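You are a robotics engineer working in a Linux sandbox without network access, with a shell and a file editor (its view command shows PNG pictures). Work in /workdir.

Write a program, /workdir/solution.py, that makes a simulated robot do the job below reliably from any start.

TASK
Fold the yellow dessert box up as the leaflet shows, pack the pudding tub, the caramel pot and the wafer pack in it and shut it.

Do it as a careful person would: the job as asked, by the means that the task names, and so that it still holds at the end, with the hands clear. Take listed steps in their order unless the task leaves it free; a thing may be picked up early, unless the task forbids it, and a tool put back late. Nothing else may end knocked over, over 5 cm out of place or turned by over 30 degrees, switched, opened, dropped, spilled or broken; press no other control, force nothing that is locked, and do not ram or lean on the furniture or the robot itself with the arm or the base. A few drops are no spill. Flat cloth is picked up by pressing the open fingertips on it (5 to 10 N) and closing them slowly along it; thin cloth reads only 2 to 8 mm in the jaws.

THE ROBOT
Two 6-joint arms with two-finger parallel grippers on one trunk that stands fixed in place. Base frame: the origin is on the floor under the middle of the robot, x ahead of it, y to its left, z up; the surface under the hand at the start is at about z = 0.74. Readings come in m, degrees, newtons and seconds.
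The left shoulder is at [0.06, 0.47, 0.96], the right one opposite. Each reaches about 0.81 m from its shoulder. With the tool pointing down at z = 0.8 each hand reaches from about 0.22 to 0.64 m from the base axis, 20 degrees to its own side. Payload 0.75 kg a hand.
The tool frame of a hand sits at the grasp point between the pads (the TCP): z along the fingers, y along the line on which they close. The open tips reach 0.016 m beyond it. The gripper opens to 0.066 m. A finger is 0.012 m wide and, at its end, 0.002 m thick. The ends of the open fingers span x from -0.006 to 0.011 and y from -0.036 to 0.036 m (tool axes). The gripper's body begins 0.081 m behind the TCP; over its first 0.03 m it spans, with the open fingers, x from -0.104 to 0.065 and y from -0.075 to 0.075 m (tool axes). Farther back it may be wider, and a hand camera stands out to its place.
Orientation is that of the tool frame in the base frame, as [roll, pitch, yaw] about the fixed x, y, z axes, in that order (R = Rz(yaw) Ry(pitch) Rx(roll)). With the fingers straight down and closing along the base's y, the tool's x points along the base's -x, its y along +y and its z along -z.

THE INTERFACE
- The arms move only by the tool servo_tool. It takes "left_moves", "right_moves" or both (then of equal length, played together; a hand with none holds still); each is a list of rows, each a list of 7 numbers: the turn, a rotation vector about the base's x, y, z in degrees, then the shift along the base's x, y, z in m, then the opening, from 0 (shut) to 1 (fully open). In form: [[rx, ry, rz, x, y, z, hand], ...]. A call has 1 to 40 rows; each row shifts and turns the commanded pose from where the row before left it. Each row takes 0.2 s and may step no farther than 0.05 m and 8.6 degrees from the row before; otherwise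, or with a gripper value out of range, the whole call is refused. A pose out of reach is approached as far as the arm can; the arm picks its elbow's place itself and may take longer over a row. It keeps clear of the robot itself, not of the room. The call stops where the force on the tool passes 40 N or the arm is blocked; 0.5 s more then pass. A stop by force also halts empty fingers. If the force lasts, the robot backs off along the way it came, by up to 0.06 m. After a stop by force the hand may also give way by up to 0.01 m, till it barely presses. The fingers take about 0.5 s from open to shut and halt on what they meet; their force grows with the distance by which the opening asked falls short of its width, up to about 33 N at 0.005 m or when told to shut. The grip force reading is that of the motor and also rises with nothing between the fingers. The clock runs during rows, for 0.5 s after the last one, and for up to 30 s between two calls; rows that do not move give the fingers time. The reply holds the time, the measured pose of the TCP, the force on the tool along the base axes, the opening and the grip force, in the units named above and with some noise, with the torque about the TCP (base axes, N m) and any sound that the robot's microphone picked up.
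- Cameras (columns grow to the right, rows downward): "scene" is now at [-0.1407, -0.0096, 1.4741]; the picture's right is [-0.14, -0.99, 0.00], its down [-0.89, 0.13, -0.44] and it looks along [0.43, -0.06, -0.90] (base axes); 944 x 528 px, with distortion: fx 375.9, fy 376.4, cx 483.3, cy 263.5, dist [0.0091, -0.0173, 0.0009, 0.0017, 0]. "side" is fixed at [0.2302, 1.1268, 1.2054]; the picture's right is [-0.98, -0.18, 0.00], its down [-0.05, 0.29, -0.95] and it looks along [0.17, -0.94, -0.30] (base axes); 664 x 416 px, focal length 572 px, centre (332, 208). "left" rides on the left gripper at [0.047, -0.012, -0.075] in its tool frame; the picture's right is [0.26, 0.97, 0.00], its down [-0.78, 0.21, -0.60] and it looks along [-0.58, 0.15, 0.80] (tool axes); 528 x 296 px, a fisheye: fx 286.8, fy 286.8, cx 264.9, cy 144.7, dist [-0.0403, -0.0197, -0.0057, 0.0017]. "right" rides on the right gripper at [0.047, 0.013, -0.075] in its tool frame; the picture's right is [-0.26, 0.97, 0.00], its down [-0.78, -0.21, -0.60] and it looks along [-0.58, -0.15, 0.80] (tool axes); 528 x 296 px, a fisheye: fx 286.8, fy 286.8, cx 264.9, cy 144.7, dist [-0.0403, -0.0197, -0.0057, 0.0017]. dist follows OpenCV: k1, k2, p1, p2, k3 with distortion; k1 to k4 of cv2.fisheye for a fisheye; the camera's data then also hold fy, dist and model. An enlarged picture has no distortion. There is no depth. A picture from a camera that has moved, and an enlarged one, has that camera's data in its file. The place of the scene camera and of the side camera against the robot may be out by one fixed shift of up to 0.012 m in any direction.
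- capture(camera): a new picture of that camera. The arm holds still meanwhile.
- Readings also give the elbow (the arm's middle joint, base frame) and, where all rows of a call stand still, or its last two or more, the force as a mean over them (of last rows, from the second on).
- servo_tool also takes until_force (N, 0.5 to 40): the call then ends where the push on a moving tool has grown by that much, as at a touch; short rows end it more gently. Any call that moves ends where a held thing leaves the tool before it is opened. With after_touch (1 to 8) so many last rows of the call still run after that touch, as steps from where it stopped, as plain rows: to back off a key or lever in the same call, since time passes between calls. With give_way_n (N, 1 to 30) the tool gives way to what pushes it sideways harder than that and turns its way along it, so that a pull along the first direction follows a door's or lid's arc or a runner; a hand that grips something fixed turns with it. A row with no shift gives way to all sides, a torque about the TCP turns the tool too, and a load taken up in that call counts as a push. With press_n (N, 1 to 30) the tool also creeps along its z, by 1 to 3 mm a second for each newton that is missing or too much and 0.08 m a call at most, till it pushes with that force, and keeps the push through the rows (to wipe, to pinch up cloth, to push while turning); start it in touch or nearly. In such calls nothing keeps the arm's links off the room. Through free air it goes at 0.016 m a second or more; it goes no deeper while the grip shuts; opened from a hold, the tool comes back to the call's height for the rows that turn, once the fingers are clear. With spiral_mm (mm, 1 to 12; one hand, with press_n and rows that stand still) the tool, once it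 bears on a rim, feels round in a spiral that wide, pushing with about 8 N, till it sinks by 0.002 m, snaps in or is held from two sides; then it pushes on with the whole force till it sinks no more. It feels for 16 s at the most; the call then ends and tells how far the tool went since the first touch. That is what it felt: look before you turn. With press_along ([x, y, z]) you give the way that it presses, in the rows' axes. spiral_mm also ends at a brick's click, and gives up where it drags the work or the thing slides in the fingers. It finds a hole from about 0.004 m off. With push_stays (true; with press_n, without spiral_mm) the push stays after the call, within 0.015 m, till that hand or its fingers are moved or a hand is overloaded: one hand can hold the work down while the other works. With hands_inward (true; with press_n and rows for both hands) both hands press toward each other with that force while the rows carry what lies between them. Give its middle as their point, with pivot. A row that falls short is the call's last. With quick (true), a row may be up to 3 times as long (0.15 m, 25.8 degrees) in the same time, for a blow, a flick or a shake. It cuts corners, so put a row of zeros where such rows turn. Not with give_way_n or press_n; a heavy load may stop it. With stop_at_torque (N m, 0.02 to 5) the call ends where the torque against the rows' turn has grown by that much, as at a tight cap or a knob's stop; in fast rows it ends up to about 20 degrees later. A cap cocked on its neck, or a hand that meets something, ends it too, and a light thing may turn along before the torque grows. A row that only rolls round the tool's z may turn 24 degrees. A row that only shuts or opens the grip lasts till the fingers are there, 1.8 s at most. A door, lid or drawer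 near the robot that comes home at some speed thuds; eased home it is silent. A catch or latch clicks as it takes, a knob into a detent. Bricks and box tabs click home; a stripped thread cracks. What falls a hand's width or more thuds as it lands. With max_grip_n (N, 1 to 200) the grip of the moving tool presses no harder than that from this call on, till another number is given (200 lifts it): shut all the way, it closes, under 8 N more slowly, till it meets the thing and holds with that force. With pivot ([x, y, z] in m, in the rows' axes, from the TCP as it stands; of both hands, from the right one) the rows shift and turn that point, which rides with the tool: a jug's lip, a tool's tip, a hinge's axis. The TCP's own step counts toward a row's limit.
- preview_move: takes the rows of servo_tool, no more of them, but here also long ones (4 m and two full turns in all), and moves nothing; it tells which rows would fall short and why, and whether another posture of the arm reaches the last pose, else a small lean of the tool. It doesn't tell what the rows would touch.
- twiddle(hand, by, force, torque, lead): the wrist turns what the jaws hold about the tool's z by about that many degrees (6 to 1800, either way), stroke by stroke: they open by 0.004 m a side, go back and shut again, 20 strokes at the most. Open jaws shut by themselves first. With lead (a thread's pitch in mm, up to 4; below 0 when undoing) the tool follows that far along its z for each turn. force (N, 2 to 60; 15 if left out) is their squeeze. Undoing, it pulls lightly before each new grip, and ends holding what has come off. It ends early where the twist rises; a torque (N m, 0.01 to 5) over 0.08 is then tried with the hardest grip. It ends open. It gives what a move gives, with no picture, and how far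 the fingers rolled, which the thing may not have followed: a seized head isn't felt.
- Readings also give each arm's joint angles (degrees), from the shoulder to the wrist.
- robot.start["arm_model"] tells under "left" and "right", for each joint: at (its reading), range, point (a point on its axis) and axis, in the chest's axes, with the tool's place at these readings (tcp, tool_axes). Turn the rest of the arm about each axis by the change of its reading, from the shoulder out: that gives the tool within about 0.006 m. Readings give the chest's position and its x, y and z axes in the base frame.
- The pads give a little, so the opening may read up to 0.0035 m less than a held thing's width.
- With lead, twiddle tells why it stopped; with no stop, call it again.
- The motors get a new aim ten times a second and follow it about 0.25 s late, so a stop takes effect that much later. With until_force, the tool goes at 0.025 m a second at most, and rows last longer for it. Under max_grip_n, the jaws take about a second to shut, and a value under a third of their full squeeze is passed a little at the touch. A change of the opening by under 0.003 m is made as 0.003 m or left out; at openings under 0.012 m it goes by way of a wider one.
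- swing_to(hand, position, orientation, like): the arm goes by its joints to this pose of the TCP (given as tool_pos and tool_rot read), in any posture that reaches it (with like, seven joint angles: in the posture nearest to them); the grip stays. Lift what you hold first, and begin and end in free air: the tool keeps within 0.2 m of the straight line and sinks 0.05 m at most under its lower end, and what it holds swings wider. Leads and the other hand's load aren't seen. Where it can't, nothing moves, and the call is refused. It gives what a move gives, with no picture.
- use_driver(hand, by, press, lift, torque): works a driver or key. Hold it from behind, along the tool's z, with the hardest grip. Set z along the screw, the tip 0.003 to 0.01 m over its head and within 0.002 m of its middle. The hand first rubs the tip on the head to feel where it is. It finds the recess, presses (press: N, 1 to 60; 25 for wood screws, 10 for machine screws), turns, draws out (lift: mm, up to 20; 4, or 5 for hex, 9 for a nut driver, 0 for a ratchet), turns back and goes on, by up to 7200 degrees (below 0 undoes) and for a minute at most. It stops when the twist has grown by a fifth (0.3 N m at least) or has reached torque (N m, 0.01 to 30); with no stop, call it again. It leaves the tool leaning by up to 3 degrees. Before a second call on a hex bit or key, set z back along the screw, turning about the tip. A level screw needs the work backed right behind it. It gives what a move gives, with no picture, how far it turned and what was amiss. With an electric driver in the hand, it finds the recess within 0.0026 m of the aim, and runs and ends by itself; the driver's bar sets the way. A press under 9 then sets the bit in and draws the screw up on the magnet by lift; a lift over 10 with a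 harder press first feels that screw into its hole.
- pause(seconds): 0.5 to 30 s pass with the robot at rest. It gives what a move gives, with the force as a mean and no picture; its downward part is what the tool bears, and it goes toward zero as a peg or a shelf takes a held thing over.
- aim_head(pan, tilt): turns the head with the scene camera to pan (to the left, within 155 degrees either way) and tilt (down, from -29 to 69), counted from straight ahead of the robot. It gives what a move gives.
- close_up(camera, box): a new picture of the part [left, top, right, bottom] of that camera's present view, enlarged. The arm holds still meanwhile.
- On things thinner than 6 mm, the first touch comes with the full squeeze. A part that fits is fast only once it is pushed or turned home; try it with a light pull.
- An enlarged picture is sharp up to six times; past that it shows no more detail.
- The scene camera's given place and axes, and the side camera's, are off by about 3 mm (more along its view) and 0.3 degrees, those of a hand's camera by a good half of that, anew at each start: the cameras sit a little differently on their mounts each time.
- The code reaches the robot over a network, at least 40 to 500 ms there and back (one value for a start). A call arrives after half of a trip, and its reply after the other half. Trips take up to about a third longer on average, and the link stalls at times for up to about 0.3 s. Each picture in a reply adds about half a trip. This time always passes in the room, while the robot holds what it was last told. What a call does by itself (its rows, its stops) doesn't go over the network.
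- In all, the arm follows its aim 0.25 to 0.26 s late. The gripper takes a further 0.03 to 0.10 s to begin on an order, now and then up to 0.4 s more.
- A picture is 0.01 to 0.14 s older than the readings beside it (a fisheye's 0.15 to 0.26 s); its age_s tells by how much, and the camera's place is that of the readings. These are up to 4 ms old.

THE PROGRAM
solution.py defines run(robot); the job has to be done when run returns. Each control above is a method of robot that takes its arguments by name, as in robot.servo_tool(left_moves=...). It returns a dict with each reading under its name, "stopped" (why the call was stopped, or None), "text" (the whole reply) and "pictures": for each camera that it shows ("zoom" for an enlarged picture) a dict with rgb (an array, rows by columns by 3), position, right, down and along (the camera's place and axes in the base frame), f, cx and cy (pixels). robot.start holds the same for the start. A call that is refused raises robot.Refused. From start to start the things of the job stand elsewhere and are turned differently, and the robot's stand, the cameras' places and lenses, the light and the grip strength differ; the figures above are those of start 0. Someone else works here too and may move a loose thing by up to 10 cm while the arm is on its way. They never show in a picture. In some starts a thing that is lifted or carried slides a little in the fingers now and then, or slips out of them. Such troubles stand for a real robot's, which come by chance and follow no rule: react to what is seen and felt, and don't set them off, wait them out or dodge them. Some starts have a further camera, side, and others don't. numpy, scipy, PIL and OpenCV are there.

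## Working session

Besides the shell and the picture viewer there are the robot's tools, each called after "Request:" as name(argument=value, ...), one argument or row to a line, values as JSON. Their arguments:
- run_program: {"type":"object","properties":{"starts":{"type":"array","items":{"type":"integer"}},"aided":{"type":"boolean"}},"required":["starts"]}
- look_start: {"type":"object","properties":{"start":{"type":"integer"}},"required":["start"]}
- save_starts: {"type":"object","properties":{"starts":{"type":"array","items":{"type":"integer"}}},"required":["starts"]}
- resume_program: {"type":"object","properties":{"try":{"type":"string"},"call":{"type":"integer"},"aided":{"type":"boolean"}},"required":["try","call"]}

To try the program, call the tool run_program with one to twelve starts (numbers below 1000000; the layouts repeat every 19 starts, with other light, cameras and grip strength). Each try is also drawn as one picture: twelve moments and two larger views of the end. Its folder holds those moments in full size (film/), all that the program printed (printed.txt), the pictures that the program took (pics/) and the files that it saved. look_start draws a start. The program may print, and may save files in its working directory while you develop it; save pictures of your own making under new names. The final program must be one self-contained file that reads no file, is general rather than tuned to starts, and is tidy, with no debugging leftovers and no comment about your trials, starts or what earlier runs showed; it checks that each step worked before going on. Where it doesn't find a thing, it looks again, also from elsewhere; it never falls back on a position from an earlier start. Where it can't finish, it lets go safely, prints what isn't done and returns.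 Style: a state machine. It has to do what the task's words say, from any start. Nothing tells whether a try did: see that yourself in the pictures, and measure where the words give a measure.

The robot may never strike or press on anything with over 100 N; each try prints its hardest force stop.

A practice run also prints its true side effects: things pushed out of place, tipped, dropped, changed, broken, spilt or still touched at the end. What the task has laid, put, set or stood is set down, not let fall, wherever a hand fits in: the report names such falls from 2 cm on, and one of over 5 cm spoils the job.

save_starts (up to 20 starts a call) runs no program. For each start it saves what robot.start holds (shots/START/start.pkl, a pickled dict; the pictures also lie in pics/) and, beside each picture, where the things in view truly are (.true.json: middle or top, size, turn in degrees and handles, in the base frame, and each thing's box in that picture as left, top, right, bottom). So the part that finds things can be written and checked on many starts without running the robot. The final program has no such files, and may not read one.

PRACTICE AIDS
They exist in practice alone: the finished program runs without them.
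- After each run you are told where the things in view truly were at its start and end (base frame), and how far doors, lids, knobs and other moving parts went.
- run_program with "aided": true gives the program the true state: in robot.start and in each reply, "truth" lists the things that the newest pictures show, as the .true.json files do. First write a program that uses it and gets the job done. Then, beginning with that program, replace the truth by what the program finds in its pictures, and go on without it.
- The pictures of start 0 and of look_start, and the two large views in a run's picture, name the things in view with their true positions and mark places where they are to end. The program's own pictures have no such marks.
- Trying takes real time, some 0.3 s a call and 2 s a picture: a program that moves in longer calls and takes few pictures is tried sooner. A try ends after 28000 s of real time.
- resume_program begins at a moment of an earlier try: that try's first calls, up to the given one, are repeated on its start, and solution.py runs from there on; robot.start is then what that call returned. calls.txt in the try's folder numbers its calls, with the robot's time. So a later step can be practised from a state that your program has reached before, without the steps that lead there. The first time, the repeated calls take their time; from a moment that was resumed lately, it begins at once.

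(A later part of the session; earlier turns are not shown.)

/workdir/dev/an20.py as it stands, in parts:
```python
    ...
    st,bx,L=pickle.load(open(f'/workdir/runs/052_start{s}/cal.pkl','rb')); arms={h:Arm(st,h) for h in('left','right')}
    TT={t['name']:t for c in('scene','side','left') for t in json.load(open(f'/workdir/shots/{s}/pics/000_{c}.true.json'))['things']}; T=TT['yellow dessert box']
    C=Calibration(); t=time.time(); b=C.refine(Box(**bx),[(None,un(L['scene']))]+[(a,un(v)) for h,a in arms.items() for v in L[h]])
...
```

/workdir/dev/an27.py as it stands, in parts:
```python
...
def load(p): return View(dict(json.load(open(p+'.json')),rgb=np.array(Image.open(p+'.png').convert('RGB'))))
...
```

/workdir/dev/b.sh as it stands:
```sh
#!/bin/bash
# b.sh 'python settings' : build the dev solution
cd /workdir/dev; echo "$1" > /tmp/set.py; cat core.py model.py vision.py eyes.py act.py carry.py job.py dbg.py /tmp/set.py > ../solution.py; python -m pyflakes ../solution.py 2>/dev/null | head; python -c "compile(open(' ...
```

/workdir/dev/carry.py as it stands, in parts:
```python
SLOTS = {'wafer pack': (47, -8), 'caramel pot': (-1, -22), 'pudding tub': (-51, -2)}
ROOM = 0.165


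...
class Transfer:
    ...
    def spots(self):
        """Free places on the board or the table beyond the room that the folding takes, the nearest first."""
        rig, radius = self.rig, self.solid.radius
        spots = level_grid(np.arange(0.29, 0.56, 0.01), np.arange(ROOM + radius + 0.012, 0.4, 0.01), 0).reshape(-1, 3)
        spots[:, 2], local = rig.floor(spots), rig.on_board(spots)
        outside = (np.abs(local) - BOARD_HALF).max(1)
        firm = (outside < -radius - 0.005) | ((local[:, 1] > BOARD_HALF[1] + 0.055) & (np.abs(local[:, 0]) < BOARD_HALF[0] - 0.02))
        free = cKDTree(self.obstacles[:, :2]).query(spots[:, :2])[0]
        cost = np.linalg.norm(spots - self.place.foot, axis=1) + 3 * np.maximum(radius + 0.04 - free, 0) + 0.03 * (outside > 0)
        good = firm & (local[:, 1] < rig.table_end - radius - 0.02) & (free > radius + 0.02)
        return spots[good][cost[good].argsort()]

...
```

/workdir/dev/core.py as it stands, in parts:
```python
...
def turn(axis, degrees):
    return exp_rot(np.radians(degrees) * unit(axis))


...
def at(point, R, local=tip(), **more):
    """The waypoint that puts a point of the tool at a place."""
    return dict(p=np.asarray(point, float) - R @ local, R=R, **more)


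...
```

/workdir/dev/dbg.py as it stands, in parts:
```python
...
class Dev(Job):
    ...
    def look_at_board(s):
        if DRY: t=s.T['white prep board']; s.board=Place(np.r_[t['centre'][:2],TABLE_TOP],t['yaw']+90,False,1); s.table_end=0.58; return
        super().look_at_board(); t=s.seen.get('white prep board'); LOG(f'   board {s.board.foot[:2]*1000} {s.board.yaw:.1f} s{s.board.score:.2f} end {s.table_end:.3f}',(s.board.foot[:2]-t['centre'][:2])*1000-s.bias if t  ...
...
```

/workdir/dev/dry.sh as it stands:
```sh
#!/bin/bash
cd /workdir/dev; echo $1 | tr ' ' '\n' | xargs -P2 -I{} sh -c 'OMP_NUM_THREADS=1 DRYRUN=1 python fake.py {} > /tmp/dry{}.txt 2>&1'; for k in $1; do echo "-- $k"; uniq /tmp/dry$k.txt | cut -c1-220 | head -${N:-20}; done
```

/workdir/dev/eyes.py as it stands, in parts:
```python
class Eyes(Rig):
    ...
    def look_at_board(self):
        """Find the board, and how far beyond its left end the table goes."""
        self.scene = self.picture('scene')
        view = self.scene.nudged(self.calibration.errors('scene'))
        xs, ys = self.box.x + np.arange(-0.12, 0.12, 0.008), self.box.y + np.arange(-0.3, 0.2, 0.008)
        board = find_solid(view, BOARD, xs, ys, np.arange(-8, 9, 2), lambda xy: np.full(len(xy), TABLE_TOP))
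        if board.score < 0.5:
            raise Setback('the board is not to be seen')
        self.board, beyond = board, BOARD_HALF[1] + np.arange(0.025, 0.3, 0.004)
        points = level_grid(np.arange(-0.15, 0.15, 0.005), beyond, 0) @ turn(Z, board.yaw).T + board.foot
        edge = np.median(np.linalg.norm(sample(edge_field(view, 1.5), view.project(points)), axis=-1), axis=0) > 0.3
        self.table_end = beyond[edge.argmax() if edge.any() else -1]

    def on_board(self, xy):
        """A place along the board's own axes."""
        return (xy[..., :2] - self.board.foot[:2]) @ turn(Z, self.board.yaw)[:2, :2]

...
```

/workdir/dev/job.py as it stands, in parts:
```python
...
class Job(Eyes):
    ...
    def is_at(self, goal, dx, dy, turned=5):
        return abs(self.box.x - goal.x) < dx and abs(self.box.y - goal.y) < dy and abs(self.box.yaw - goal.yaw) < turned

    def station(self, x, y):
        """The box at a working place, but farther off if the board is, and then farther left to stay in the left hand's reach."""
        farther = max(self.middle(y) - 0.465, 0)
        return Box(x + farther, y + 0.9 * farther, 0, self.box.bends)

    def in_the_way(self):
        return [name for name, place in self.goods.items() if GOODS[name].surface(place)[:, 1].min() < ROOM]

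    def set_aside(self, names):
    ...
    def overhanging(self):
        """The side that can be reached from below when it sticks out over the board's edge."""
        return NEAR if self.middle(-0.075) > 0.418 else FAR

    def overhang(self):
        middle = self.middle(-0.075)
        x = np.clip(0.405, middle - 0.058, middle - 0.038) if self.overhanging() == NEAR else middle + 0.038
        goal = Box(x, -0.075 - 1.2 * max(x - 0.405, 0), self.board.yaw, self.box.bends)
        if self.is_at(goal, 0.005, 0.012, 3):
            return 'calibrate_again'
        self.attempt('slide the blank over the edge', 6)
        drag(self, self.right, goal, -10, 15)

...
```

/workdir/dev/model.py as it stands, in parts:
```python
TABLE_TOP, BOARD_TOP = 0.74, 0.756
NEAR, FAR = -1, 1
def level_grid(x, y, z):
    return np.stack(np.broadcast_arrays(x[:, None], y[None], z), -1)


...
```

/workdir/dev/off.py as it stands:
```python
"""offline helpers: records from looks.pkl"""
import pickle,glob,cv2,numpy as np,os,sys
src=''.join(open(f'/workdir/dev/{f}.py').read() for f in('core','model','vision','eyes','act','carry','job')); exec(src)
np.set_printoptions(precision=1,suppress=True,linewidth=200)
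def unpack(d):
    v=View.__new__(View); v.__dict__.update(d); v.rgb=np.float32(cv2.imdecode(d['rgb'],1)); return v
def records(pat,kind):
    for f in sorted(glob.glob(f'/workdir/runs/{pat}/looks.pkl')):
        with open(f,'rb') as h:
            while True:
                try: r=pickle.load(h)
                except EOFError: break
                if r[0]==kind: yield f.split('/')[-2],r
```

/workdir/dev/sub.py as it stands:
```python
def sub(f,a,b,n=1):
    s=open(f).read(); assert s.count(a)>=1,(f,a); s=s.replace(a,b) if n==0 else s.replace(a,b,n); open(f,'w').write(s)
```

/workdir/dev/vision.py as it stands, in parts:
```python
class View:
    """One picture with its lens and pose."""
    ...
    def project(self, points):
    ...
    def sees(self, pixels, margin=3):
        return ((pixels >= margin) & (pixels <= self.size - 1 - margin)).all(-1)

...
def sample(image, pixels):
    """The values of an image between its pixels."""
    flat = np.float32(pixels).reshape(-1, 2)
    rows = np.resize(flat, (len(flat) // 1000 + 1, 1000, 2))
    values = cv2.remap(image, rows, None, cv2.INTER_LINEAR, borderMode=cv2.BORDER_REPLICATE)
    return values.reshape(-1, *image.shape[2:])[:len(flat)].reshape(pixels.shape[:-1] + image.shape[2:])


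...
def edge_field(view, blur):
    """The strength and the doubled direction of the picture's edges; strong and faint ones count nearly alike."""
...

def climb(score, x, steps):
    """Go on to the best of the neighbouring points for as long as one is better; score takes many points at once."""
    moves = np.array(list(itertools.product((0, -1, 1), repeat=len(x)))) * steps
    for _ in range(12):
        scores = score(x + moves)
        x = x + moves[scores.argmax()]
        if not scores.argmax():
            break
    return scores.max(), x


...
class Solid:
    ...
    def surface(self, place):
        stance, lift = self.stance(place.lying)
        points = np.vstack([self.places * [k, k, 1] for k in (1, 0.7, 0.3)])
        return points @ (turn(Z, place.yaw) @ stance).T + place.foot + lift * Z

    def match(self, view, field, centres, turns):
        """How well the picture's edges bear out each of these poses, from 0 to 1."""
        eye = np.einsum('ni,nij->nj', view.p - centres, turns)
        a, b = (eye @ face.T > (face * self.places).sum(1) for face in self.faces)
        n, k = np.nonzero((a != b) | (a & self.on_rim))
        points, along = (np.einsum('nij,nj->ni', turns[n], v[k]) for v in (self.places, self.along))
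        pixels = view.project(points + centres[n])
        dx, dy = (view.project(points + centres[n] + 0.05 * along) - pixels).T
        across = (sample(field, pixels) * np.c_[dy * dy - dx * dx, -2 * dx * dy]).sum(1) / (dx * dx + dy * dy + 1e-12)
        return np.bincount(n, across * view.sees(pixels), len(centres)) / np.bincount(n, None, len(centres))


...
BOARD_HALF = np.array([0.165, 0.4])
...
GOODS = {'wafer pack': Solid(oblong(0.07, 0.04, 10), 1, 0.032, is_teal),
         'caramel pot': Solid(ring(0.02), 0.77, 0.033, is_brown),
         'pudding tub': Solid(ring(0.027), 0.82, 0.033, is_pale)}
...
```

View /tmp/m.png

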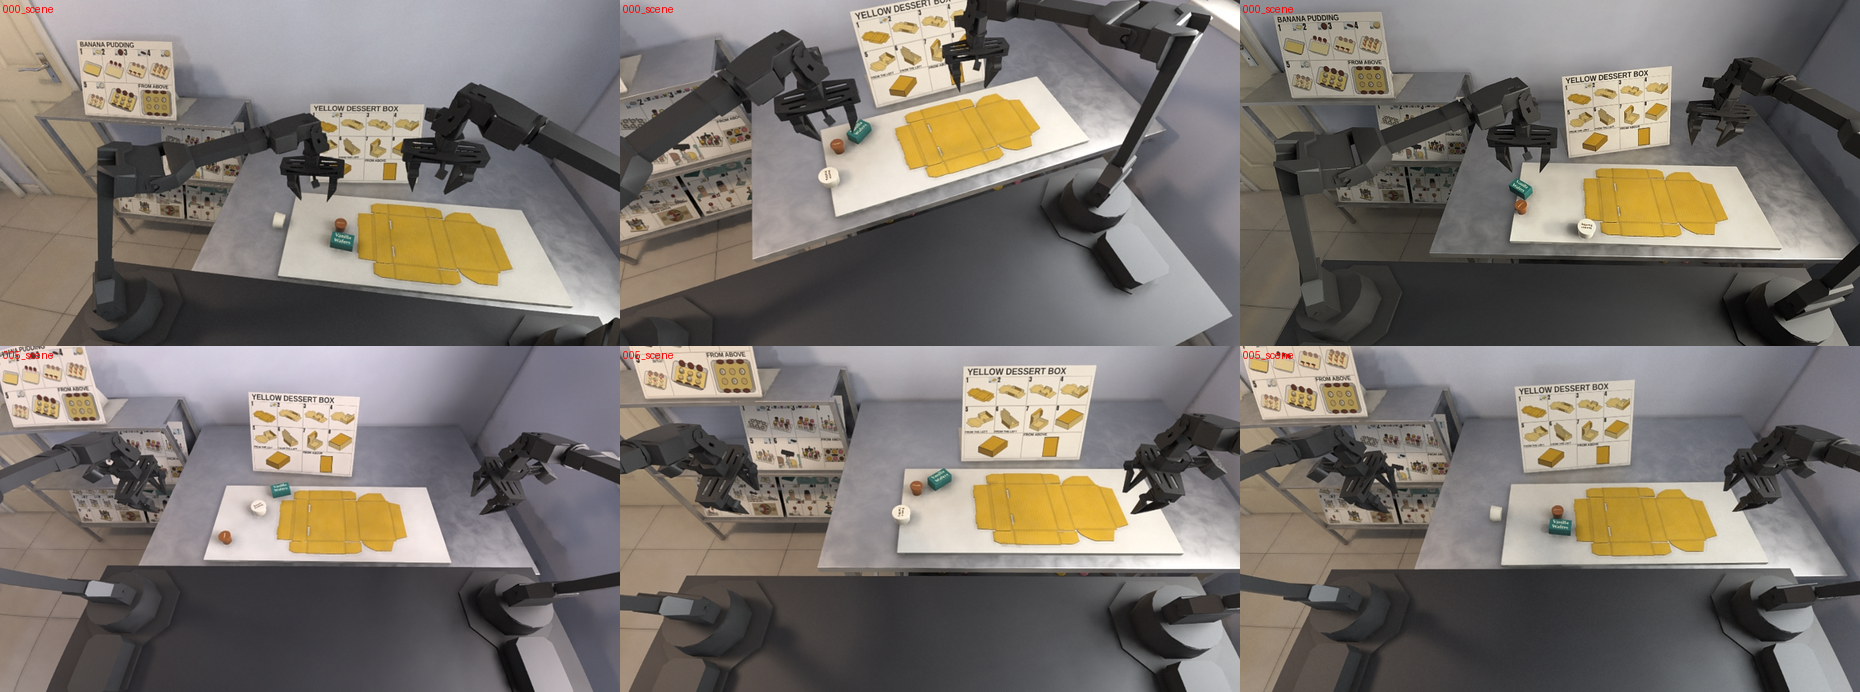

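```bash
cd /workdir/dev && cat > an32.py <<'E'
from off import *
import json
from PIL import Image
for d in sorted(glob.glob('/workdir/runs/05[23]_start*')):
    s=int(d.split('start')[1]); T={}
    for c in('scene','side','left','right'): T.update({t['name']:t for t in json.load(open(f'/workdir/shots/{s}/pics/000_{c}.true.json'))['things']})
    j=json.load(open(d+'/pics/005_scene.json')); j['rgb']=np.array(Image.open(d+'/pics/005_scene.png').convert('RGB')); v=View(j); b=T['white prep board']
    beyond=0.4+np.arange(0.025,0.32,0.004); R=turn(Z,b['yaw']+90)
    P=level_grid(np.arange(-0.15,0.15,0.005),beyond,0)@R.T+np.r_[b['centre'][:2],TABLE_TOP]
    px=v.project(P); dx,dy=np.moveaxis(v.project(P+0.01*R[:,0])-px,-1,0)
    a=(sample(edge_field(v,1.5),px)*np.dstack([dy*dy-dx*dx,-2*dx*dy])).sum(2)/(dx*dx+dy*dy)
    m=np.percentile(a,40,axis=0)
    print(s,beyond[m.argmax()].round(3),''.join('%d'%max(0,min(9,x*10)) for x in m))
E
python an32.py
```

```text
0 0.617 43100000000000000000000000000000000000000000013674100000000000000000000000
13 0.613 10000000000000000000000000000000000000000000025620000000000000000000000000
15 0.589 54200000000000000000000000000000000000014631000000000000000000000000000000
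5 0.657 20000000000000000000000000000000000000000000000000000000036630000000000000
6 0.613 43100000000000000000000000000000000000000000035530000000000000000000000000
0 0.617 53100000000000000000000000000000000000000000013664100000000000000000000000
3 0.633 54210000000000000000000000000000000000000000000000025200000000000000000000
6 0.613 43100000000000000000000000000000000000000000035540000000000000000000000000
```

```bash
cd /workdir/dev && python - <<'E'
from sub import sub
sub('eyes.py','''        self.board, beyond = board, BOARD_HALF[1] + np.arange(0.025, 0.3, 0.004)
        points = level_grid(np.arange(-0.15, 0.15, 0.005), beyond, 0) @ turn(Z, board.yaw).T + board.foot
        edge = np.median(np.linalg.norm(sample(edge_field(view, 1.5), view.project(points)), axis=-1), axis=0) > 0.3
        self.table_end = beyond[edge.argmax() if edge.any() else -1]
''','''        self.board, beyond, R = board, BOARD_HALF[1] + np.arange(0.045, 0.3, 0.004), turn(Z, board.yaw)
        points = level_grid(np.arange(-0.15, 0.15, 0.005), beyond, 0) @ R.T + board.foot
        edge = np.percentile(edge_strength(view, edge_field(view, 1.5), points, R[:, 0]), 40, axis=0)
        self.table_end = beyond[np.argmax(edge > min(0.3, 0.8 * edge.max()))]
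''')
sub('vision.py','''def climb(score''','''def edge_strength(view, field, points, along):
    """How clearly a picture shows edges that run along these directions through these points."""
    pixels = view.project(points)
    dx, dy = np.moveaxis(view.project(points + 0.001 * along / np.linalg.norm(along, axis=-1, keepdims=True)) - pixels, -1, 0)
    across = (sample(field, pixels) * np.stack([dy * dy - dx * dx, -2 * dx * dy], -1)).sum(-1) / (dx * dx + dy * dy + 1e-12)
    return across * view.sees(pixels)


def climb(score''')
sub('vision.py','''        pixels = view.project(points + centres[n])
        dx, dy = (view.project(points + centres[n] + 0.05 * along) - pixels).T
        across = (sample(field, pixels) * np.c_[dy * dy - dx * dx, -2 * dx * dy]).sum(1) / (dx * dx + dy * dy + 1e-12)
        return np.bincount(n, across * view.sees(pixels), len(centres)) / np.bincount(n, None, len(centres))
''','''        return np.bincount(n, edge_strength(view, field, points + centres[n], along), len(centres)) / np.bincount(n, None, len(centres))
''')
sub('carry.py','ROOM = 0.165\n','')
sub('carry.py','np.arange(ROOM + radius + 0.012, 0.4, 0.01)','np.arange(rig.room() + radius + 0.012, 0.42, 0.01)')
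sub('job.py','''    def in_the_way(self):
        return [name for name, place in self.goods.items() if GOODS[name].surface(place)[:, 1].min() < ROOM]
''','''    def room(self):
        """The y up to which the folding takes room."""
        return self.station(0.4, -0.045).y + 0.21

    def in_the_way(self):
        return [name for name, place in self.goods.items() if GOODS[name].surface(place)[:, 1].min() < self.room()]
''')
sub('job.py','''        if self.is_at(goal, 0.005, 0.012, 3):
''','''        if self.is_at(goal, 0.007, 0.014, 3) and abs(self.on_board(self.box.at(0, 0))[0]) > 0.034:
''')
sub('job.py','x = np.clip(0.405, middle - 0.058, middle - 0.038) if self.overhanging() == NEAR else middle + 0.038','x = np.clip(0.405, middle - 0.058, middle - 0.04) if self.overhanging() == NEAR else middle + 0.04')
E
./b.sh "MAXTRY=3" && N=30 ./dry.sh "1 9 18 13 5 17"
```

```text
-- 1
HIT prime_side l:deck=5@-119,29,11
HIT fold_sides r:hand=8@-31,-39,42 r:deck=5@-120,-38,20
HIT fold_wings r:Fl=0@-68,-161,100
HIT fold_wings r:Fl=0@68,-161,100
HIT bring_tray_near l:T=2@-6,16,16 l:F=2@-8,25,16
HIT shut_lid r:Fl=0@2,-65,65 r:L=1@2,-80,81 l:Fl=2@0,57,69
The box is folded, packed and shut.
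done 396 {'clear space': 2, 'seat the tabs': 2, 'fold wing -1': 2, 'fold wing 1': 2}
-- 9
HIT fold_wings r:Fl=0@-68,-161,100
HIT fold_wings r:Fl=0@68,-161,100
HIT bring_tray_near l:T=2@-6,16,16 l:F=2@-8,25,16
HIT shut_lid r:Fl=0@2,-65,65 r:L=1@2,-80,81 l:Fl=2@0,57,69
The box is folded, packed and shut.
done 374 {'seat the tabs': 2, 'fold wing -1': 2, 'fold wing 1': 2}
-- 18
HIT fold_sides r:hand=8@-31,-39,43
HIT fold_wings r:Fl=0@-68,-161,100
HIT fold_wings r:Fl=0@68,-161,100
HIT bring_tray_near l:T=1@2,20,16
HIT shut_lid r:Fl=0@2,-65,65 r:L=1@2,-80,81 l:Fl=2@0,57,69
The box is folded, packed and shut.
done 397 {'clear space': 2, 'seat the tabs': 2, 'fold wing -1': 2, 'fold wing 1': 2}
-- 13
HIT clear_space l:lim=3@95,281,24
HIT prime_side l:deck=5@-120,29,11
HIT fold_sides r:deck=6@-120,-38,21
HIT fold_wings r:Fl=0@-68,-161,100
HIT fold_wings r:Fl=0@68,-161,100
HIT bring_tray_near l:T=2@-6,16,16 l:F=2@-8,25,16
HIT shut_lid r:Fl=0@2,-65,65 r:L=1@2,-80,81 l:Fl=2@0,57,69
The box is folded, packed and shut.
done 417 {'clear space': 3, 'seat the tabs': 2, 'fold wing -1': 2, 'fold wing 1': 2}
-- 5
HIT fold_wings r:Fl=0@-68,-161,100
HIT fold_wings r:Fl=0@68,-161,100
HIT bring_tray_near l:T=2@-6,16,16 l:F=2@-8,25,16
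HIT pack l:board=-11@21,224,5
HIT shut_lid r:Fl=0@2,-65,65 r:L=1@2,-80,81 l:Fl=2@0,57,69
The box is folded, packed and shut.
done 418 {'clear space': 2, 'seat the tabs': 2, 'fold wing -1': 2, 'fold wing 1': 2, 'pack the pudding tub': 2}
-- 17
HIT prime_side l:deck=5@-120,29,11
HIT fold_sides r:hand=8@-31,-39,42 r:deck=6@-120,-38,21
HIT fold_wings r:Fl=0@-68,-161,100
HIT fold_wings r:Fl=0@68,-161,100
HIT bring_tray_near l:T=2@-6,16,16 l:F=2@-8,25,16
HIT shut_lid r:Fl=0@2,-65,65 r:L=1@2,-80,81 l:Fl=2@0,57,69
The box is folded, packed and shut.
done 417 {'clear space': 3, 'seat the tabs': 2, 'fold wing -1': 2, 'fold wing 1': 2}
```

Request:
run_program(
  starts=[1,9,18,13,5,3],
  aided=true,
)

```text
start 1: the program ran to its end; ended at 1015 s after 429 calls; force stops 3, the hardest at 43 N; side effects: none; picture: runs/060_start1/film.png
truly, at the start (base frame, m): yellow dessert box middle [0.442, -0.135, 0.757], turned 179.0 degrees; pudding tub middle [0.34, 0.157, 0.772], turned -145.0 degrees; yellow dessert box inside top [0.442, -0.137, 0.759], turned 179.0 degrees; caramel pot middle [0.569, 0.185, 0.772], turned -88.0 degrees; wafer pack middle [0.444, 0.1, 0.772], turned -139.0 degrees; yellow dessert box right side middle [0.326, -0.134, 0.757], turned to 0.0 degrees (shut 90.0, open 0.0); yellow dessert box right front ear middle [0.327, -0.042, 0.757], turned to -0.0 degrees (shut 90.0, open 0.0); yellow dessert box right back ear middle [0.325, -0.224, 0.757], turned to 0.0 degrees (shut 90.0, open 0.0); yellow dessert box inner wall middle [0.444, 0.01, 0.757], turned to 0.0 degrees (shut 90.0, open 0.0); yellow dessert box front wall middle [0.443, -0.045, 0.757], turned to -0.0 degrees (shut 90.0, open 0.0); white prep board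 middle [0.442, -0.137, 0.748], turned -91.0 degrees; yellow dessert box wall top middle [0.443, -0.017, 0.757], turned to -0.0 degrees (shut 90.0, open 0.0); yellow dessert box right lid wing middle [0.335, -0.313, 0.757], turned to 0.0 degrees (shut 90.0, open 0.0); yellow dessert box back wall middle [0.441, -0.226, 0.757], turned to -0.0 degrees (shut 90.0, open 0.0); yellow dessert box lid middle [0.44, -0.312, 0.757], turned to 0.0 degrees (shut 90.0, open 0.0); yellow dessert box left side middle [0.558, -0.137, 0.757], turned to 0.0 degrees (shut 90.0, open 0.0)
truly, at the end (base frame, m): yellow dessert box middle [0.402, 0.028, 0.757], turned -172.0 degrees; pudding tub middle [0.353, 0.023, 0.775], turned -141.0 degrees; yellow dessert box inside top [0.402, 0.026, 0.759], turned -172.0 degrees; caramel pot middle [0.408, 0.007, 0.775], turned -82.0 degrees; wafer pack middle [0.452, 0.048, 0.775], turned -76.0 degrees; yellow dessert box lid flap middle [0.419, -0.089, 0.921], turned to 56.4 degrees (shut 90.0, open 0.0); yellow dessert box right lid wing middle [0.332, -0.085, 0.854], turned to 93.5 degrees (shut 90.0, open 0.0); yellow dessert box lid middle [0.419, -0.089, 0.847], turned to 39.0 degrees (shut 90.0, open 0.0); yellow dessert box wall top middle [0.393, 0.091, 0.806], turned to 90.1 degrees (shut 90.0, open 0.0); white prep board middle [0.442, -0.137, 0.748], turned -91.0 degrees; yellow dessert box front wall middle [0.392, 0.094, 0.782], turned to 89.4 degrees (shut 90.0, open 0.0); yellow dessert box right front ear middle [0.331, 0.081, 0.782], turned to 89.6 degrees (shut 90.0, open 0.0); yellow dessert box inner wall middle [0.393, 0.087, 0.782], turned to 89.1 degrees (shut 90.0, open 0.0); yellow dessert box left front ear middle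 [0.455, 0.1, 0.782], turned to 89.6 degrees (shut 90.0, open 0.0); yellow dessert box right back ear middle [0.347, -0.045, 0.782], turned to 88.7 degrees (shut 90.0, open 0.0); yellow dessert box left lid wing middle [0.502, -0.06, 0.854], turned to 93.5 degrees (shut 90.0, open 0.0)
truly, parts that move: yellow dessert box right side turns from 90 (shut) to 0 (open) degrees: 0 at the start, -0.1 to 147.6 on the way, 89.3 at the end; yellow dessert box right front ear turns from 90 (shut) to 0 (open) degrees: -0 at the start, -29.5 to 141.7 on the way, 89.6 at the end; yellow dessert box right back ear turns from 90 (shut) to 0 (open) degrees: 0 at the start, -29.4 to 167.8 on the way, 88.7 at the end; yellow dessert box inner wall turns from 90 (shut) to 0 (open) degrees: 0 at the start, 0 to 109.5 on the way, 89.1 at the end; yellow dessert box front wall turns from 90 (shut) to 0 (open) degrees: -0 at the start, -0 to 91.2 on the way, 89.4 at the end; yellow dessert box wall top turns from 90 (shut) to 0 (open) degrees: -0 at the start, -0 to 96.4 on the way, 90.1 at the end; yellow dessert box right lid wing turns from 90 (shut) to 0 (open) degrees: 0 at the start, -0.2 to 172 on the way, 93.5 at the end; yellow dessert box back wall turns from 90 (shut) to 0 (open) degrees: -0 at the start, -3.4 to 86.4 on the way, 48.2 at the end
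roll_front_wall: stopped in row 2 (left hand): the force on the tool passed its limit at 40 N 
fold_flap: stopped in row 17 (right hand): the force on the tool passed its limit at 40 N 
shut_lid: stopped in row 2 (right hand): the force on the tool passed its limit at 43 N 
shut_lid: the box does not look as it should
Not done: shut lid and all that follows (3 tries to recover were not enough).
shut_lid 429 {'clear space': 2, 'recover': 4, 'fold wing -1': 2, 'fold wing 1': 2, 'fold the flap': 3}

start 9: the program ran to its end; ended at 984 s after 441 calls; force stops 3, the hardest at 45 N; side effects: none; picture: runs/060_start9/film.png
truly, at the start (base frame, m): yellow dessert box middle [0.4, -0.078, 0.757], turned 180.0 degrees; pudding tub middle [0.28, 0.188, 0.772], turned 103.0 degrees; yellow dessert box inside top [0.4, -0.08, 0.759], turned 180.0 degrees; caramel pot middle [0.554, 0.21, 0.772], turned -40.0 degrees; wafer pack middle [0.472, 0.264, 0.772], turned -11.0 degrees; yellow dessert box inner wall middle [0.4, 0.067, 0.757], turned to 0.0 degrees (shut 90.0, open 0.0); yellow dessert box wall top middle [0.4, 0.04, 0.757], turned to -0.0 degrees (shut 90.0, open 0.0); yellow dessert box right side middle [0.284, -0.078, 0.757], turned to 0.0 degrees (shut 90.0, open 0.0); yellow dessert box front wall middle [0.4, 0.012, 0.757], turned to -0.0 degrees (shut 90.0, open 0.0); yellow dessert box right front ear middle [0.284, 0.014, 0.757], turned to -0.0 degrees (shut 90.0, open 0.0); yellow dessert box right back ear middle [0.285, -0.169, 0.757], turned to 0.0 degrees (shut 90.0, open 0.0); white prep board middle [0.4, -0.08, 0.748], turned -90.0 degrees; yellow dessert box left front ear middle [0.516, 0.014, 0.757], turned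 to -0.0 degrees (shut 90.0, open 0.0); yellow dessert box back wall middle [0.4, -0.169, 0.757], turned to -0.0 degrees (shut 90.0, open 0.0); yellow dessert box right lid wing middle [0.295, -0.257, 0.757], turned to 0.0 degrees (shut 90.0, open 0.0); yellow dessert box lid middle [0.4, -0.255, 0.757], turned to 0.0 degrees (shut 90.0, open 0.0)
truly, at the end (base frame, m): yellow dessert box middle [0.408, 0.072, 0.757], turned -167.0 degrees; pudding tub middle [0.362, 0.059, 0.775], turned 115.0 degrees; yellow dessert box inside top [0.408, 0.07, 0.759], turned -167.0 degrees; caramel pot middle [0.416, 0.051, 0.775], turned -30.0 degrees; wafer pack middle [0.455, 0.076, 0.775], turned 104.0 degrees; yellow dessert box wall top middle [0.394, 0.134, 0.806], turned to 88.8 degrees (shut 90.0, open 0.0); yellow dessert box front wall middle [0.393, 0.137, 0.782], turned to 89.4 degrees (shut 90.0, open 0.0); yellow dessert box inner wall middle [0.395, 0.13, 0.782], turned to 90.3 degrees (shut 90.0, open 0.0); yellow dessert box left front ear middle [0.454, 0.148, 0.781], turned to 89.6 degrees (shut 90.0, open 0.0); yellow dessert box right front ear middle [0.333, 0.12, 0.782], turned to 89.6 degrees (shut 90.0, open 0.0); yellow dessert box right lid wing middle [0.343, -0.05, 0.854], turned to 76.7 degrees (shut 90.0, open 0.0); yellow dessert box lid flap middle [0.437, -0.05, 0.922], turned to 48.6 degrees (shut 90.0, open 0.0); white prep board middle [0.4, -0.079, 0.748], turned -90.0 degrees; yellow dessert box left side middle [0.497, 0.093, 0.782], turned to 90.3 degrees (shut 90.0, open 0.0); yellow dessert box right side middle [0.319, 0.051, 0.782], turned to 89.0 degrees (shut 90.0, open 0.0); yellow dessert box lid middle [0.435, -0.045, 0.847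], turned to 36.8 degrees (shut 90.0, open 0.0)
truly, parts that move: yellow dessert box inner wall turns from 90 (shut) to 0 (open) degrees: 0 at the start, 0 to 109.1 on the way, 90.3 at the end; yellow dessert box wall top turns from 90 (shut) to 0 (open) degrees: -0 at the start, -0 to 96.4 on the way, 88.8 at the end; yellow dessert box right side turns from 90 (shut) to 0 (open) degrees: 0 at the start, 0 to 147.4 on the way, 89 at the end; yellow dessert box front wall turns from 90 (shut) to 0 (open) degrees: -0 at the start, -0 to 91.3 on the way, 89.4 at the end; yellow dessert box right front ear turns from 90 (shut) to 0 (open) degrees: -0 at the start, -29 to 144.3 on the way, 89.6 at the end; yellow dessert box right back ear turns from 90 (shut) to 0 (open) degrees: 0 at the start, -29 to 169.9 on the way, 91.2 at the end; yellow dessert box left front ear turns from 90 (shut) to 0 (open) degrees: -0 at the start, -19.9 to 132.5 on the way, 89.6 at the end; yellow dessert box back wall turns from 90 (shut) to 0 (open) degrees: -0 at the start, -3.3 to 86 on the way, 51.6 at the end
fold_flap: stopped in row 6 (right hand): the force on the tool passed its limit at 45 N 
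shut_lid: stopped in row 2 (left hand): the force on the tool passed its limit at 40 N 
shut_lid: stopped in row 5 (left hand): the force on the tool passed its limit at 42 N 
shut_lid: the box does not look as it should
Not done: shut lid and all that follows (3 tries to recover were not enough).
shut_lid 441 {'fold wing -1': 2, 'fold wing 1': 3, 'recover': 4, 'shut the lid': 2}

start 18: the program ran to its end; ended at 1186 s after 496 calls; force stops 2, the hardest at 47 N; side effects: none; picture: runs/060_start18/film.png
truly, at the start (base frame, m): yellow dessert box middle [0.493, -0.149, 0.757], turned 179.0 degrees; pudding tub middle [0.417, 0.075, 0.772], turned 164.0 degrees; yellow dessert box inside top [0.493, -0.15, 0.759], turned 179.0 degrees; caramel pot middle [0.411, 0.222, 0.772], turned 12.0 degrees; wafer pack middle [0.488, 0.105, 0.772], turned 97.0 degrees; yellow dessert box right side middle [0.378, -0.147, 0.757], turned to 0.0 degrees (shut 90.0, open 0.0); yellow dessert box right back ear middle [0.377, -0.237, 0.757], turned to 0.0 degrees (shut 90.0, open 0.0); yellow dessert box right front ear middle [0.379, -0.055, 0.757], turned to -0.0 degrees (shut 90.0, open 0.0); yellow dessert box right lid wing middle [0.386, -0.326, 0.757], turned to 0.0 degrees (shut 90.0, open 0.0); yellow dessert box back wall middle [0.492, -0.239, 0.757], turned to -0.0 degrees (shut 90.0, open 0.0); white prep board middle [0.493, -0.15, 0.748], turned -91.0 degrees; yellow dessert box front wall middle [0.495, -0.058, 0.757], turned to -0.0 degrees (shut 90.0, open 0.0); yellow dessert box wall top middle [0.495, -0.031, 0.757], turned to -0.0 degrees (shut 90.0, open 0.0); yellow dessert box inner wall middle [0.495, -0.004, 0.757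], turned to 0.0 degrees (shut 90.0, open 0.0); yellow dessert box lid middle [0.491, -0.325, 0.757], turned to 0.0 degrees (shut 90.0, open 0.0); yellow dessert box left side middle [0.609, -0.15, 0.757], turned to 0.0 degrees (shut 90.0, open 0.0)
truly, at the end (base frame, m): yellow dessert box middle [0.439, 0.075, 0.757], turned -174.0 degrees; pudding tub middle [0.393, 0.064, 0.775], turned 176.0 degrees; yellow dessert box inside top [0.439, 0.073, 0.759], turned -174.0 degrees; caramel pot middle [0.442, 0.049, 0.775], turned 21.0 degrees; wafer pack middle [0.483, 0.075, 0.775], turned 98.0 degrees; yellow dessert box wall top middle [0.432, 0.138, 0.806], turned to 88.9 degrees (shut 90.0, open 0.0); yellow dessert box right front ear middle [0.37, 0.131, 0.782], turned to 89.6 degrees (shut 90.0, open 0.0); yellow dessert box front wall middle [0.431, 0.141, 0.782], turned to 89.4 degrees (shut 90.0, open 0.0); yellow dessert box inner wall middle [0.432, 0.134, 0.782], turned to 90.3 degrees (shut 90.0, open 0.0); yellow dessert box left front ear middle [0.493, 0.145, 0.782], turned to 89.6 degrees (shut 90.0, open 0.0); white prep board middle [0.493, -0.15, 0.748], turned -91.0 degrees; yellow dessert box right side middle [0.348, 0.065, 0.782], turned to 89.9 degrees (shut 90.0, open 0.0); yellow dessert box lid flap middle [0.445, 0.017, 0.933], turned to 5.0 degrees (shut 90.0, open 0.0)
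truly, parts that move: yellow dessert box right side turns from 90 (shut) to 0 (open) degrees: 0 at the start, -1.2 to 147.4 on the way, 89.9 at the end; yellow dessert box right back ear turns from 90 (shut) to 0 (open) degrees: 0 at the start, -28.7 to 171.7 on the way, 89 at the end; yellow dessert box right front ear turns from 90 (shut) to 0 (open) degrees: -0 at the start, -28.7 to 138.9 on the way, 89.6 at the end; yellow dessert box right lid wing turns from 90 (shut) to 0 (open) degrees: 0 at the start, -2.3 to 172 on the way, 93.3 at the end; yellow dessert box back wall turns from 90 (shut) to 0 (open) degrees: -0 at the start, -3.4 to 90.8 on the way, 51.7 at the end; yellow dessert box front wall turns from 90 (shut) to 0 (open) degrees: -0 at the start, -0 to 91 on the way, 89.4 at the end; yellow dessert box wall top turns from 90 (shut) to 0 (open) degrees: -0 at the start, -0 to 96.5 on the way, 88.9 at the end; yellow dessert box inner wall turns from 90 (shut) to 0 (open) degrees: 0 at the start, 0 to 107.3 on the way, 90.3 at the end
fold_flap: stopped in row 3 (right hand): the force on the tool passed its limit at 46 N 
shut_lid: stopped in row 2 (right hand): the force on the tool passed its limit at 47 N 
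shut_lid: the box does not look as it should
shut_lid: the box does not look as it should
Not done: shut lid and all that follows (3 tries to recover were not enough).
shut_lid 496 {'clear space': 2, 'slide the blank over the edge': 2, 'fold wing -1': 2, 'fold wing 1': 2, 'recover': 4, 'shut the lid': 2}

start 13: the program ran to its end; ended at 700 s after 294 calls; force stops 2, the hardest at 40 N; side effects: none; picture: runs/060_start13/film.png
truly, at the start (base frame, m): yellow dessert box middle [0.45, -0.278, 0.757], turned 180.0 degrees; pudding tub middle [0.402, 0.113, 0.772], turned -178.0 degrees; yellow dessert box inside top [0.45, -0.28, 0.759], turned 180.0 degrees; caramel pot middle [0.507, 0.073, 0.772], turned -94.0 degrees; wafer pack middle [0.548, 0.0, 0.772], turned -50.0 degrees; yellow dessert box back wall middle [0.45, -0.369, 0.757], turned to -0.0 degrees (shut 90.0, open 0.0); yellow dessert box right side middle [0.334, -0.278, 0.757], turned to 0.0 degrees (shut 90.0, open 0.0); white prep board middle [0.45, -0.28, 0.748], turned -90.0 degrees; yellow dessert box right back ear middle [0.335, -0.369, 0.757], turned to 0.0 degrees (shut 90.0, open 0.0); yellow dessert box front wall middle [0.45, -0.188, 0.757], turned to -0.0 degrees (shut 90.0, open 0.0); yellow dessert box right front ear middle [0.334, -0.186, 0.757], turned to -0.0 degrees (shut 90.0, open 0.0); yellow dessert box wall top middle [0.45, -0.16, 0.757], turned to -0.0 degrees (shut 90.0, open 0.0); yellow dessert box lid middle [0.45, -0.455, 0.757], turned to 0.0 degrees (shut 90.0, open 0.0); yellow dessert box left side middle [0.566, -0.278, 0.757], turned to 0.0 degrees (shut 90.0, open 0.0); yellow dessert box right lid wing middle [0.345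, -0.457, 0.757], turned to 0.0 degrees (shut 90.0, open 0.0); yellow dessert box left back ear middle [0.565, -0.369, 0.757], turned to 0.0 degrees (shut 90.0, open 0.0)
truly, at the end (base frame, m): yellow dessert box middle [0.395, -0.061, 0.758], turned 179.0 degrees; pudding tub middle [0.406, 0.206, 0.756], turned -177.0 degrees; yellow dessert box inside top [0.395, -0.063, 0.759], turned 179.0 degrees; caramel pot middle [0.506, 0.2, 0.756], turned -94.0 degrees; wafer pack middle [0.555, 0.268, 0.756], turned -50.0 degrees; yellow dessert box lid flap middle [0.389, -0.319, 0.757], turned to 0.0 degrees (shut 90.0, open 0.0); yellow dessert box right lid wing middle [0.286, -0.238, 0.758], turned to 0.1 degrees (shut 90.0, open 0.0); white prep board middle [0.45, -0.28, 0.748], turned -90.0 degrees; yellow dessert box lid middle [0.391, -0.238, 0.757], turned to 0.0 degrees (shut 90.0, open 0.0); yellow dessert box left lid wing middle [0.496, -0.243, 0.761], turned to 9.7 degrees (shut 90.0, open 0.0); yellow dessert box right back ear middle [0.326, -0.128, 0.785], turned to 79.9 degrees (shut 90.0, open 0.0); yellow dessert box back wall middle [0.393, -0.152, 0.758], turned to -0.1 degrees (shut 90.0, open 0.0); yellow dessert box left back ear middle [0.462, -0.132, 0.785], turned to 77.3 degrees (shut 90.0, open 0.0); yellow dessert box right side middle [0.301, -0.059, 0.782], turned to 82.9 degrees (shut 90.0, open 0.0)
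truly, parts that move: yellow dessert box back wall turns from 90 (shut) to 0 (open) degrees: -0 at the start, -0.3 to 2.2 on the way, -0.1 at the end; yellow dessert box right side turns from 90 (shut) to 0 (open) degrees: 0 at the start, -0.3 to 146.9 on the way, 82.9 at the end; yellow dessert box right back ear turns from 90 (shut) to 0 (open) degrees: 0 at the start, -27.9 to 152 on the way, 79.9 at the end; yellow dessert box front wall turns from 90 (shut) to 0 (open) degrees: -0 at the start, -0 to 90.9 on the way, 50.5 at the end; yellow dessert box right front ear turns from 90 (shut) to 0 (open) degrees: -0 at the start, -27.9 to 142.8 on the way, 81.5 at the end; yellow dessert box wall top turns from 90 (shut) to 0 (open) degrees: -0 at the start, -0 to 96.6 on the way, 51.2 at the end; yellow dessert box lid turns from 90 (shut) to 0 (open) degrees: 0 at the start, -0.1 to 3 on the way, 0 at the end; yellow dessert box left side turns from 90 (shut) to 0 (open) degrees: 0 at the start, 0 to 145.2 on the way, 82.9 at the end
roll_front_wall: stopped in row 10 (left hand): the force on the tool passed its limit at 40 N 
roll_front_wall: stopped in row 14 (left hand): the force on the tool passed its limit at 40 N 
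Not done: roll front wall and all that follows (3 tries to roll the inner wall were not enough).
roll_front_wall 294 {'clear space': 3, 'slide the blank over the edge': 2, 'roll the inner wall': 4, 'recover': 2}

start 5: the program ran to its end; ended at 1057 s after 448 calls; force stops 1, the hardest at 45 N; side effects: none; picture: runs/060_start5/film.png
truly, at the start (base frame, m): yellow dessert box middle [0.395, -0.222, 0.757], turned -180.0 degrees; pudding tub middle [0.412, 0.211, 0.765], turned 1.0 degrees; yellow dessert box inside top [0.395, -0.224, 0.759], turned -180.0 degrees; caramel pot middle [0.408, 0.004, 0.772], turned 91.0 degrees; wafer pack middle [0.351, -0.005, 0.772], turned -97.0 degrees; yellow dessert box inner wall middle [0.394, -0.077, 0.757], turned to 0.0 degrees (shut 90.0, open 0.0); yellow dessert box wall top middle [0.394, -0.104, 0.757], turned to 0.0 degrees (shut 90.0, open 0.0); yellow dessert box front wall middle [0.394, -0.132, 0.757], turned to -0.0 degrees (shut 90.0, open 0.0); yellow dessert box right front ear middle [0.279, -0.131, 0.757], turned to -0.0 degrees (shut 90.0, open 0.0); yellow dessert box right side middle [0.279, -0.223, 0.757], turned to 0.0 degrees (shut 90.0, open 0.0); yellow dessert box left front ear middle [0.51, -0.129, 0.757], turned to -0.0 degrees (shut 90.0, open 0.0); white prep board middle [0.395, -0.224, 0.748], turned -90.0 degrees; yellow dessert box right back ear middle [0.28, -0.314, 0.757], turned to 0.0 degrees (shut 90.0, open 0.0); yellow dessert box back wall middle [0.396, -0.313, 0.757], turned to -0.0 degrees (shut 90.0, open 0.0); yellow dessert box left side middle [0.511, -0.221, 0.757], turned to 0.0 degrees (shut 90.0, open 0.0); yellow dessert box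 right lid wing middle [0.292, -0.402, 0.757], turned to 0.0 degrees (shut 90.0, open 0.0)
truly, at the end (base frame, m): yellow dessert box middle [0.387, 0.064, 0.757], turned -179.0 degrees; pudding tub middle [0.342, 0.061, 0.775], turned 7.0 degrees; yellow dessert box inside top [0.387, 0.062, 0.759], turned -179.0 degrees; caramel pot middle [0.388, 0.042, 0.775], turned 93.0 degrees; wafer pack middle [0.435, 0.06, 0.775], turned -90.0 degrees; white prep board middle [0.395, -0.224, 0.748], turned -90.0 degrees; yellow dessert box wall top middle [0.386, 0.127, 0.806], turned to 89.5 degrees (shut 90.0, open 0.0); yellow dessert box right front ear middle [0.323, 0.126, 0.782], turned to 89.6 degrees (shut 90.0, open 0.0); yellow dessert box front wall middle [0.386, 0.131, 0.782], turned to 89.4 degrees (shut 90.0, open 0.0); yellow dessert box inner wall middle [0.386, 0.123, 0.782], turned to 89.6 degrees (shut 90.0, open 0.0); yellow dessert box left front ear middle [0.448, 0.128, 0.782], turned to 89.6 degrees (shut 90.0, open 0.0); yellow dessert box lid flap middle [0.388, -0.044, 0.926], turned to 49.3 degrees (shut 90.0, open 0.0); yellow dessert box lid middle [0.388, -0.048, 0.85], turned to 40.4 degrees (shut 90.0, open 0.0); yellow dessert box right side middle [0.295, 0.063, 0.782], turned to 89.2 degrees (shut 90.0, open 0.0); yellow dessert box right lid wing middle [0.301, -0.032, 0.856], turned to 91.9 degrees (shut 90.0, open 0.0)
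truly, parts that move: yellow dessert box inner wall turns from 90 (shut) to 0 (open) degrees: 0 at the start, 0 to 109.1 on the way, 89.6 at the end; yellow dessert box wall top turns from 90 (shut) to 0 (open) degrees: 0 at the start, 0 to 96.5 on the way, 89.5 at the end; yellow dessert box front wall turns from 90 (shut) to 0 (open) degrees: -0 at the start, -0 to 91.2 on the way, 89.4 at the end; yellow dessert box right front ear turns from 90 (shut) to 0 (open) degrees: -0 at the start, -29.7 to 143.9 on the way, 89.6 at the end; yellow dessert box right side turns from 90 (shut) to 0 (open) degrees: 0 at the start, 0 to 147.6 on the way, 89.2 at the end; yellow dessert box left front ear turns from 90 (shut) to 0 (open) degrees: -0 at the start, -20.3 to 138.7 on the way, 89.6 at the end; yellow dessert box right back ear turns from 90 (shut) to 0 (open) degrees: 0 at the start, -29.6 to 172 on the way, 94.2 at the end; yellow dessert box back wall turns from 90 (shut) to 0 (open) degrees: -0 at the start, -3.5 to 86.3 on the way, 41.1 at the end
shut_lid: stopped in row 2 (right hand): the force on the tool passed its limit at 45 N 
shut_lid: the box does not look as it should
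shut_lid: the box does not look as it should
shut_lid: the box does not look as it should
Not done: shut lid and all that follows (3 tries to recover were not enough).
shut_lid 448 {'clear space': 2, 'slide the blank over the edge': 2, 'fold wing -1': 2, 'fold wing 1': 2, 'pack the pudding tub': 2, 'recover': 4}

start 3: the program ran to its end; ended at 548 s after 244 calls; force stops 2, the hardest at 40 N; side effects: none; picture: runs/060_start3/film.png
truly, at the start (base frame, m): yellow dessert box middle [0.445, -0.038, 0.757], turned -179.0 degrees; pudding tub middle [0.307, 0.147, 0.772], turned -135.0 degrees; yellow dessert box inside top [0.445, -0.04, 0.759], turned -179.0 degrees; caramel pot middle [0.568, 0.239, 0.772], turned 138.0 degrees; wafer pack middle [0.409, 0.225, 0.772], turned 167.0 degrees; yellow dessert box right side middle [0.329, -0.039, 0.757], turned to 0.0 degrees (shut 90.0, open 0.0); yellow dessert box right back ear middle [0.33, -0.13, 0.757], turned to 0.0 degrees (shut 90.0, open 0.0); yellow dessert box back wall middle [0.446, -0.129, 0.757], turned to -0.0 degrees (shut 90.0, open 0.0); yellow dessert box right front ear middle [0.328, 0.053, 0.757], turned to -0.0 degrees (shut 90.0, open 0.0); white prep board middle [0.445, -0.04, 0.748], turned -89.0 degrees; yellow dessert box right lid wing middle [0.342, -0.218, 0.757], turned to 0.0 degrees (shut 90.0, open 0.0); yellow dessert box front wall middle [0.444, 0.053, 0.757], turned to -0.0 degrees (shut 90.0, open 0.0); yellow dessert box wall top middle [0.444, 0.08, 0.757], turned to -0.0 degrees (shut 90.0, open 0.0); yellow dessert box lid middle [0.447, -0.214, 0.757], turned to 0.0 degrees (shut 90.0, open 0.0); yellow dessert box inner wall middle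 [0.443, 0.107, 0.757], turned to 0.0 degrees (shut 90.0, open 0.0); yellow dessert box left side middle [0.561, -0.037, 0.757], turned to 0.0 degrees (shut 90.0, open 0.0)
truly, at the end (base frame, m): yellow dessert box middle [0.387, -0.053, 0.757], turned -178.0 degrees; pudding tub middle [0.319, 0.204, 0.772], turned -135.0 degrees; yellow dessert box inside top [0.387, -0.055, 0.759], turned -178.0 degrees; caramel pot middle [0.568, 0.239, 0.772], turned 138.0 degrees; wafer pack middle [0.409, 0.225, 0.772], turned 167.0 degrees; yellow dessert box lid flap middle [0.396, -0.311, 0.757], turned to 0.0 degrees (shut 90.0, open 0.0); yellow dessert box right lid wing middle [0.288, -0.236, 0.758], turned to 0.3 degrees (shut 90.0, open 0.0); yellow dessert box lid middle [0.393, -0.23, 0.757], turned to 0.0 degrees (shut 90.0, open 0.0); yellow dessert box left lid wing middle [0.498, -0.229, 0.76], turned to 9.4 degrees (shut 90.0, open 0.0); yellow dessert box right back ear middle [0.32, -0.126, 0.785], turned to 75.7 degrees (shut 90.0, open 0.0); yellow dessert box back wall middle [0.39, -0.144, 0.757], turned to -0.0 degrees (shut 90.0, open 0.0); yellow dessert box left back ear middle [0.459, -0.121, 0.785], turned to 75.3 degrees (shut 90.0, open 0.0); yellow dessert box right side middle [0.292, -0.057, 0.781], turned to 80.9 degrees (shut 90.0, open 0.0); yellow dessert box wall top middle [0.384, 0.043, 0.798], turned to 51.2 degrees (shut 90.0, open 0.0)
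truly, parts that move: yellow dessert box right side turns from 90 (shut) to 0 (open) degrees: 0 at the start, 0 to 145.3 on the way, 80.9 at the end; yellow dessert box right back ear turns from 90 (shut) to 0 (open) degrees: 0 at the start, -23.7 to 145.7 on the way, 75.7 at the end; yellow dessert box back wall turns from 90 (shut) to 0 (open) degrees: -0 at the start, -0.1 to 1.6 on the way, -0 at the end; yellow dessert box right front ear turns from 90 (shut) to 0 (open) degrees: -0 at the start, -23.7 to 135.8 on the way, 79.9 at the end; yellow dessert box right lid wing turns from 90 (shut) to 0 (open) degrees: 0 at the start, 0 to 0.3 on the way, 0.3 at the end; yellow dessert box front wall turns from 90 (shut) to 0 (open) degrees: -0 at the start, -0 to 90.8 on the way, 50.3 at the end; yellow dessert box wall top turns from 90 (shut) to 0 (open) degrees: -0 at the start, -0 to 96.6 on the way, 51.2 at the end; yellow dessert box lid turns from 90 (shut) to 0 (open) degrees: 0 at the start, -0.1 to 2.8 on the way, 0 at the end
roll_front_wall: stopped in row 10 (left hand): the force on the tool passed its limit at 40 N 
roll_front_wall: stopped in row 11 (left hand): the force on the tool passed its limit at 40 N 
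Not done: roll front wall and all that follows (3 tries to roll the inner wall were not enough).
roll_front_wall 244 {'roll the inner wall': 4, 'recover': 2}
```

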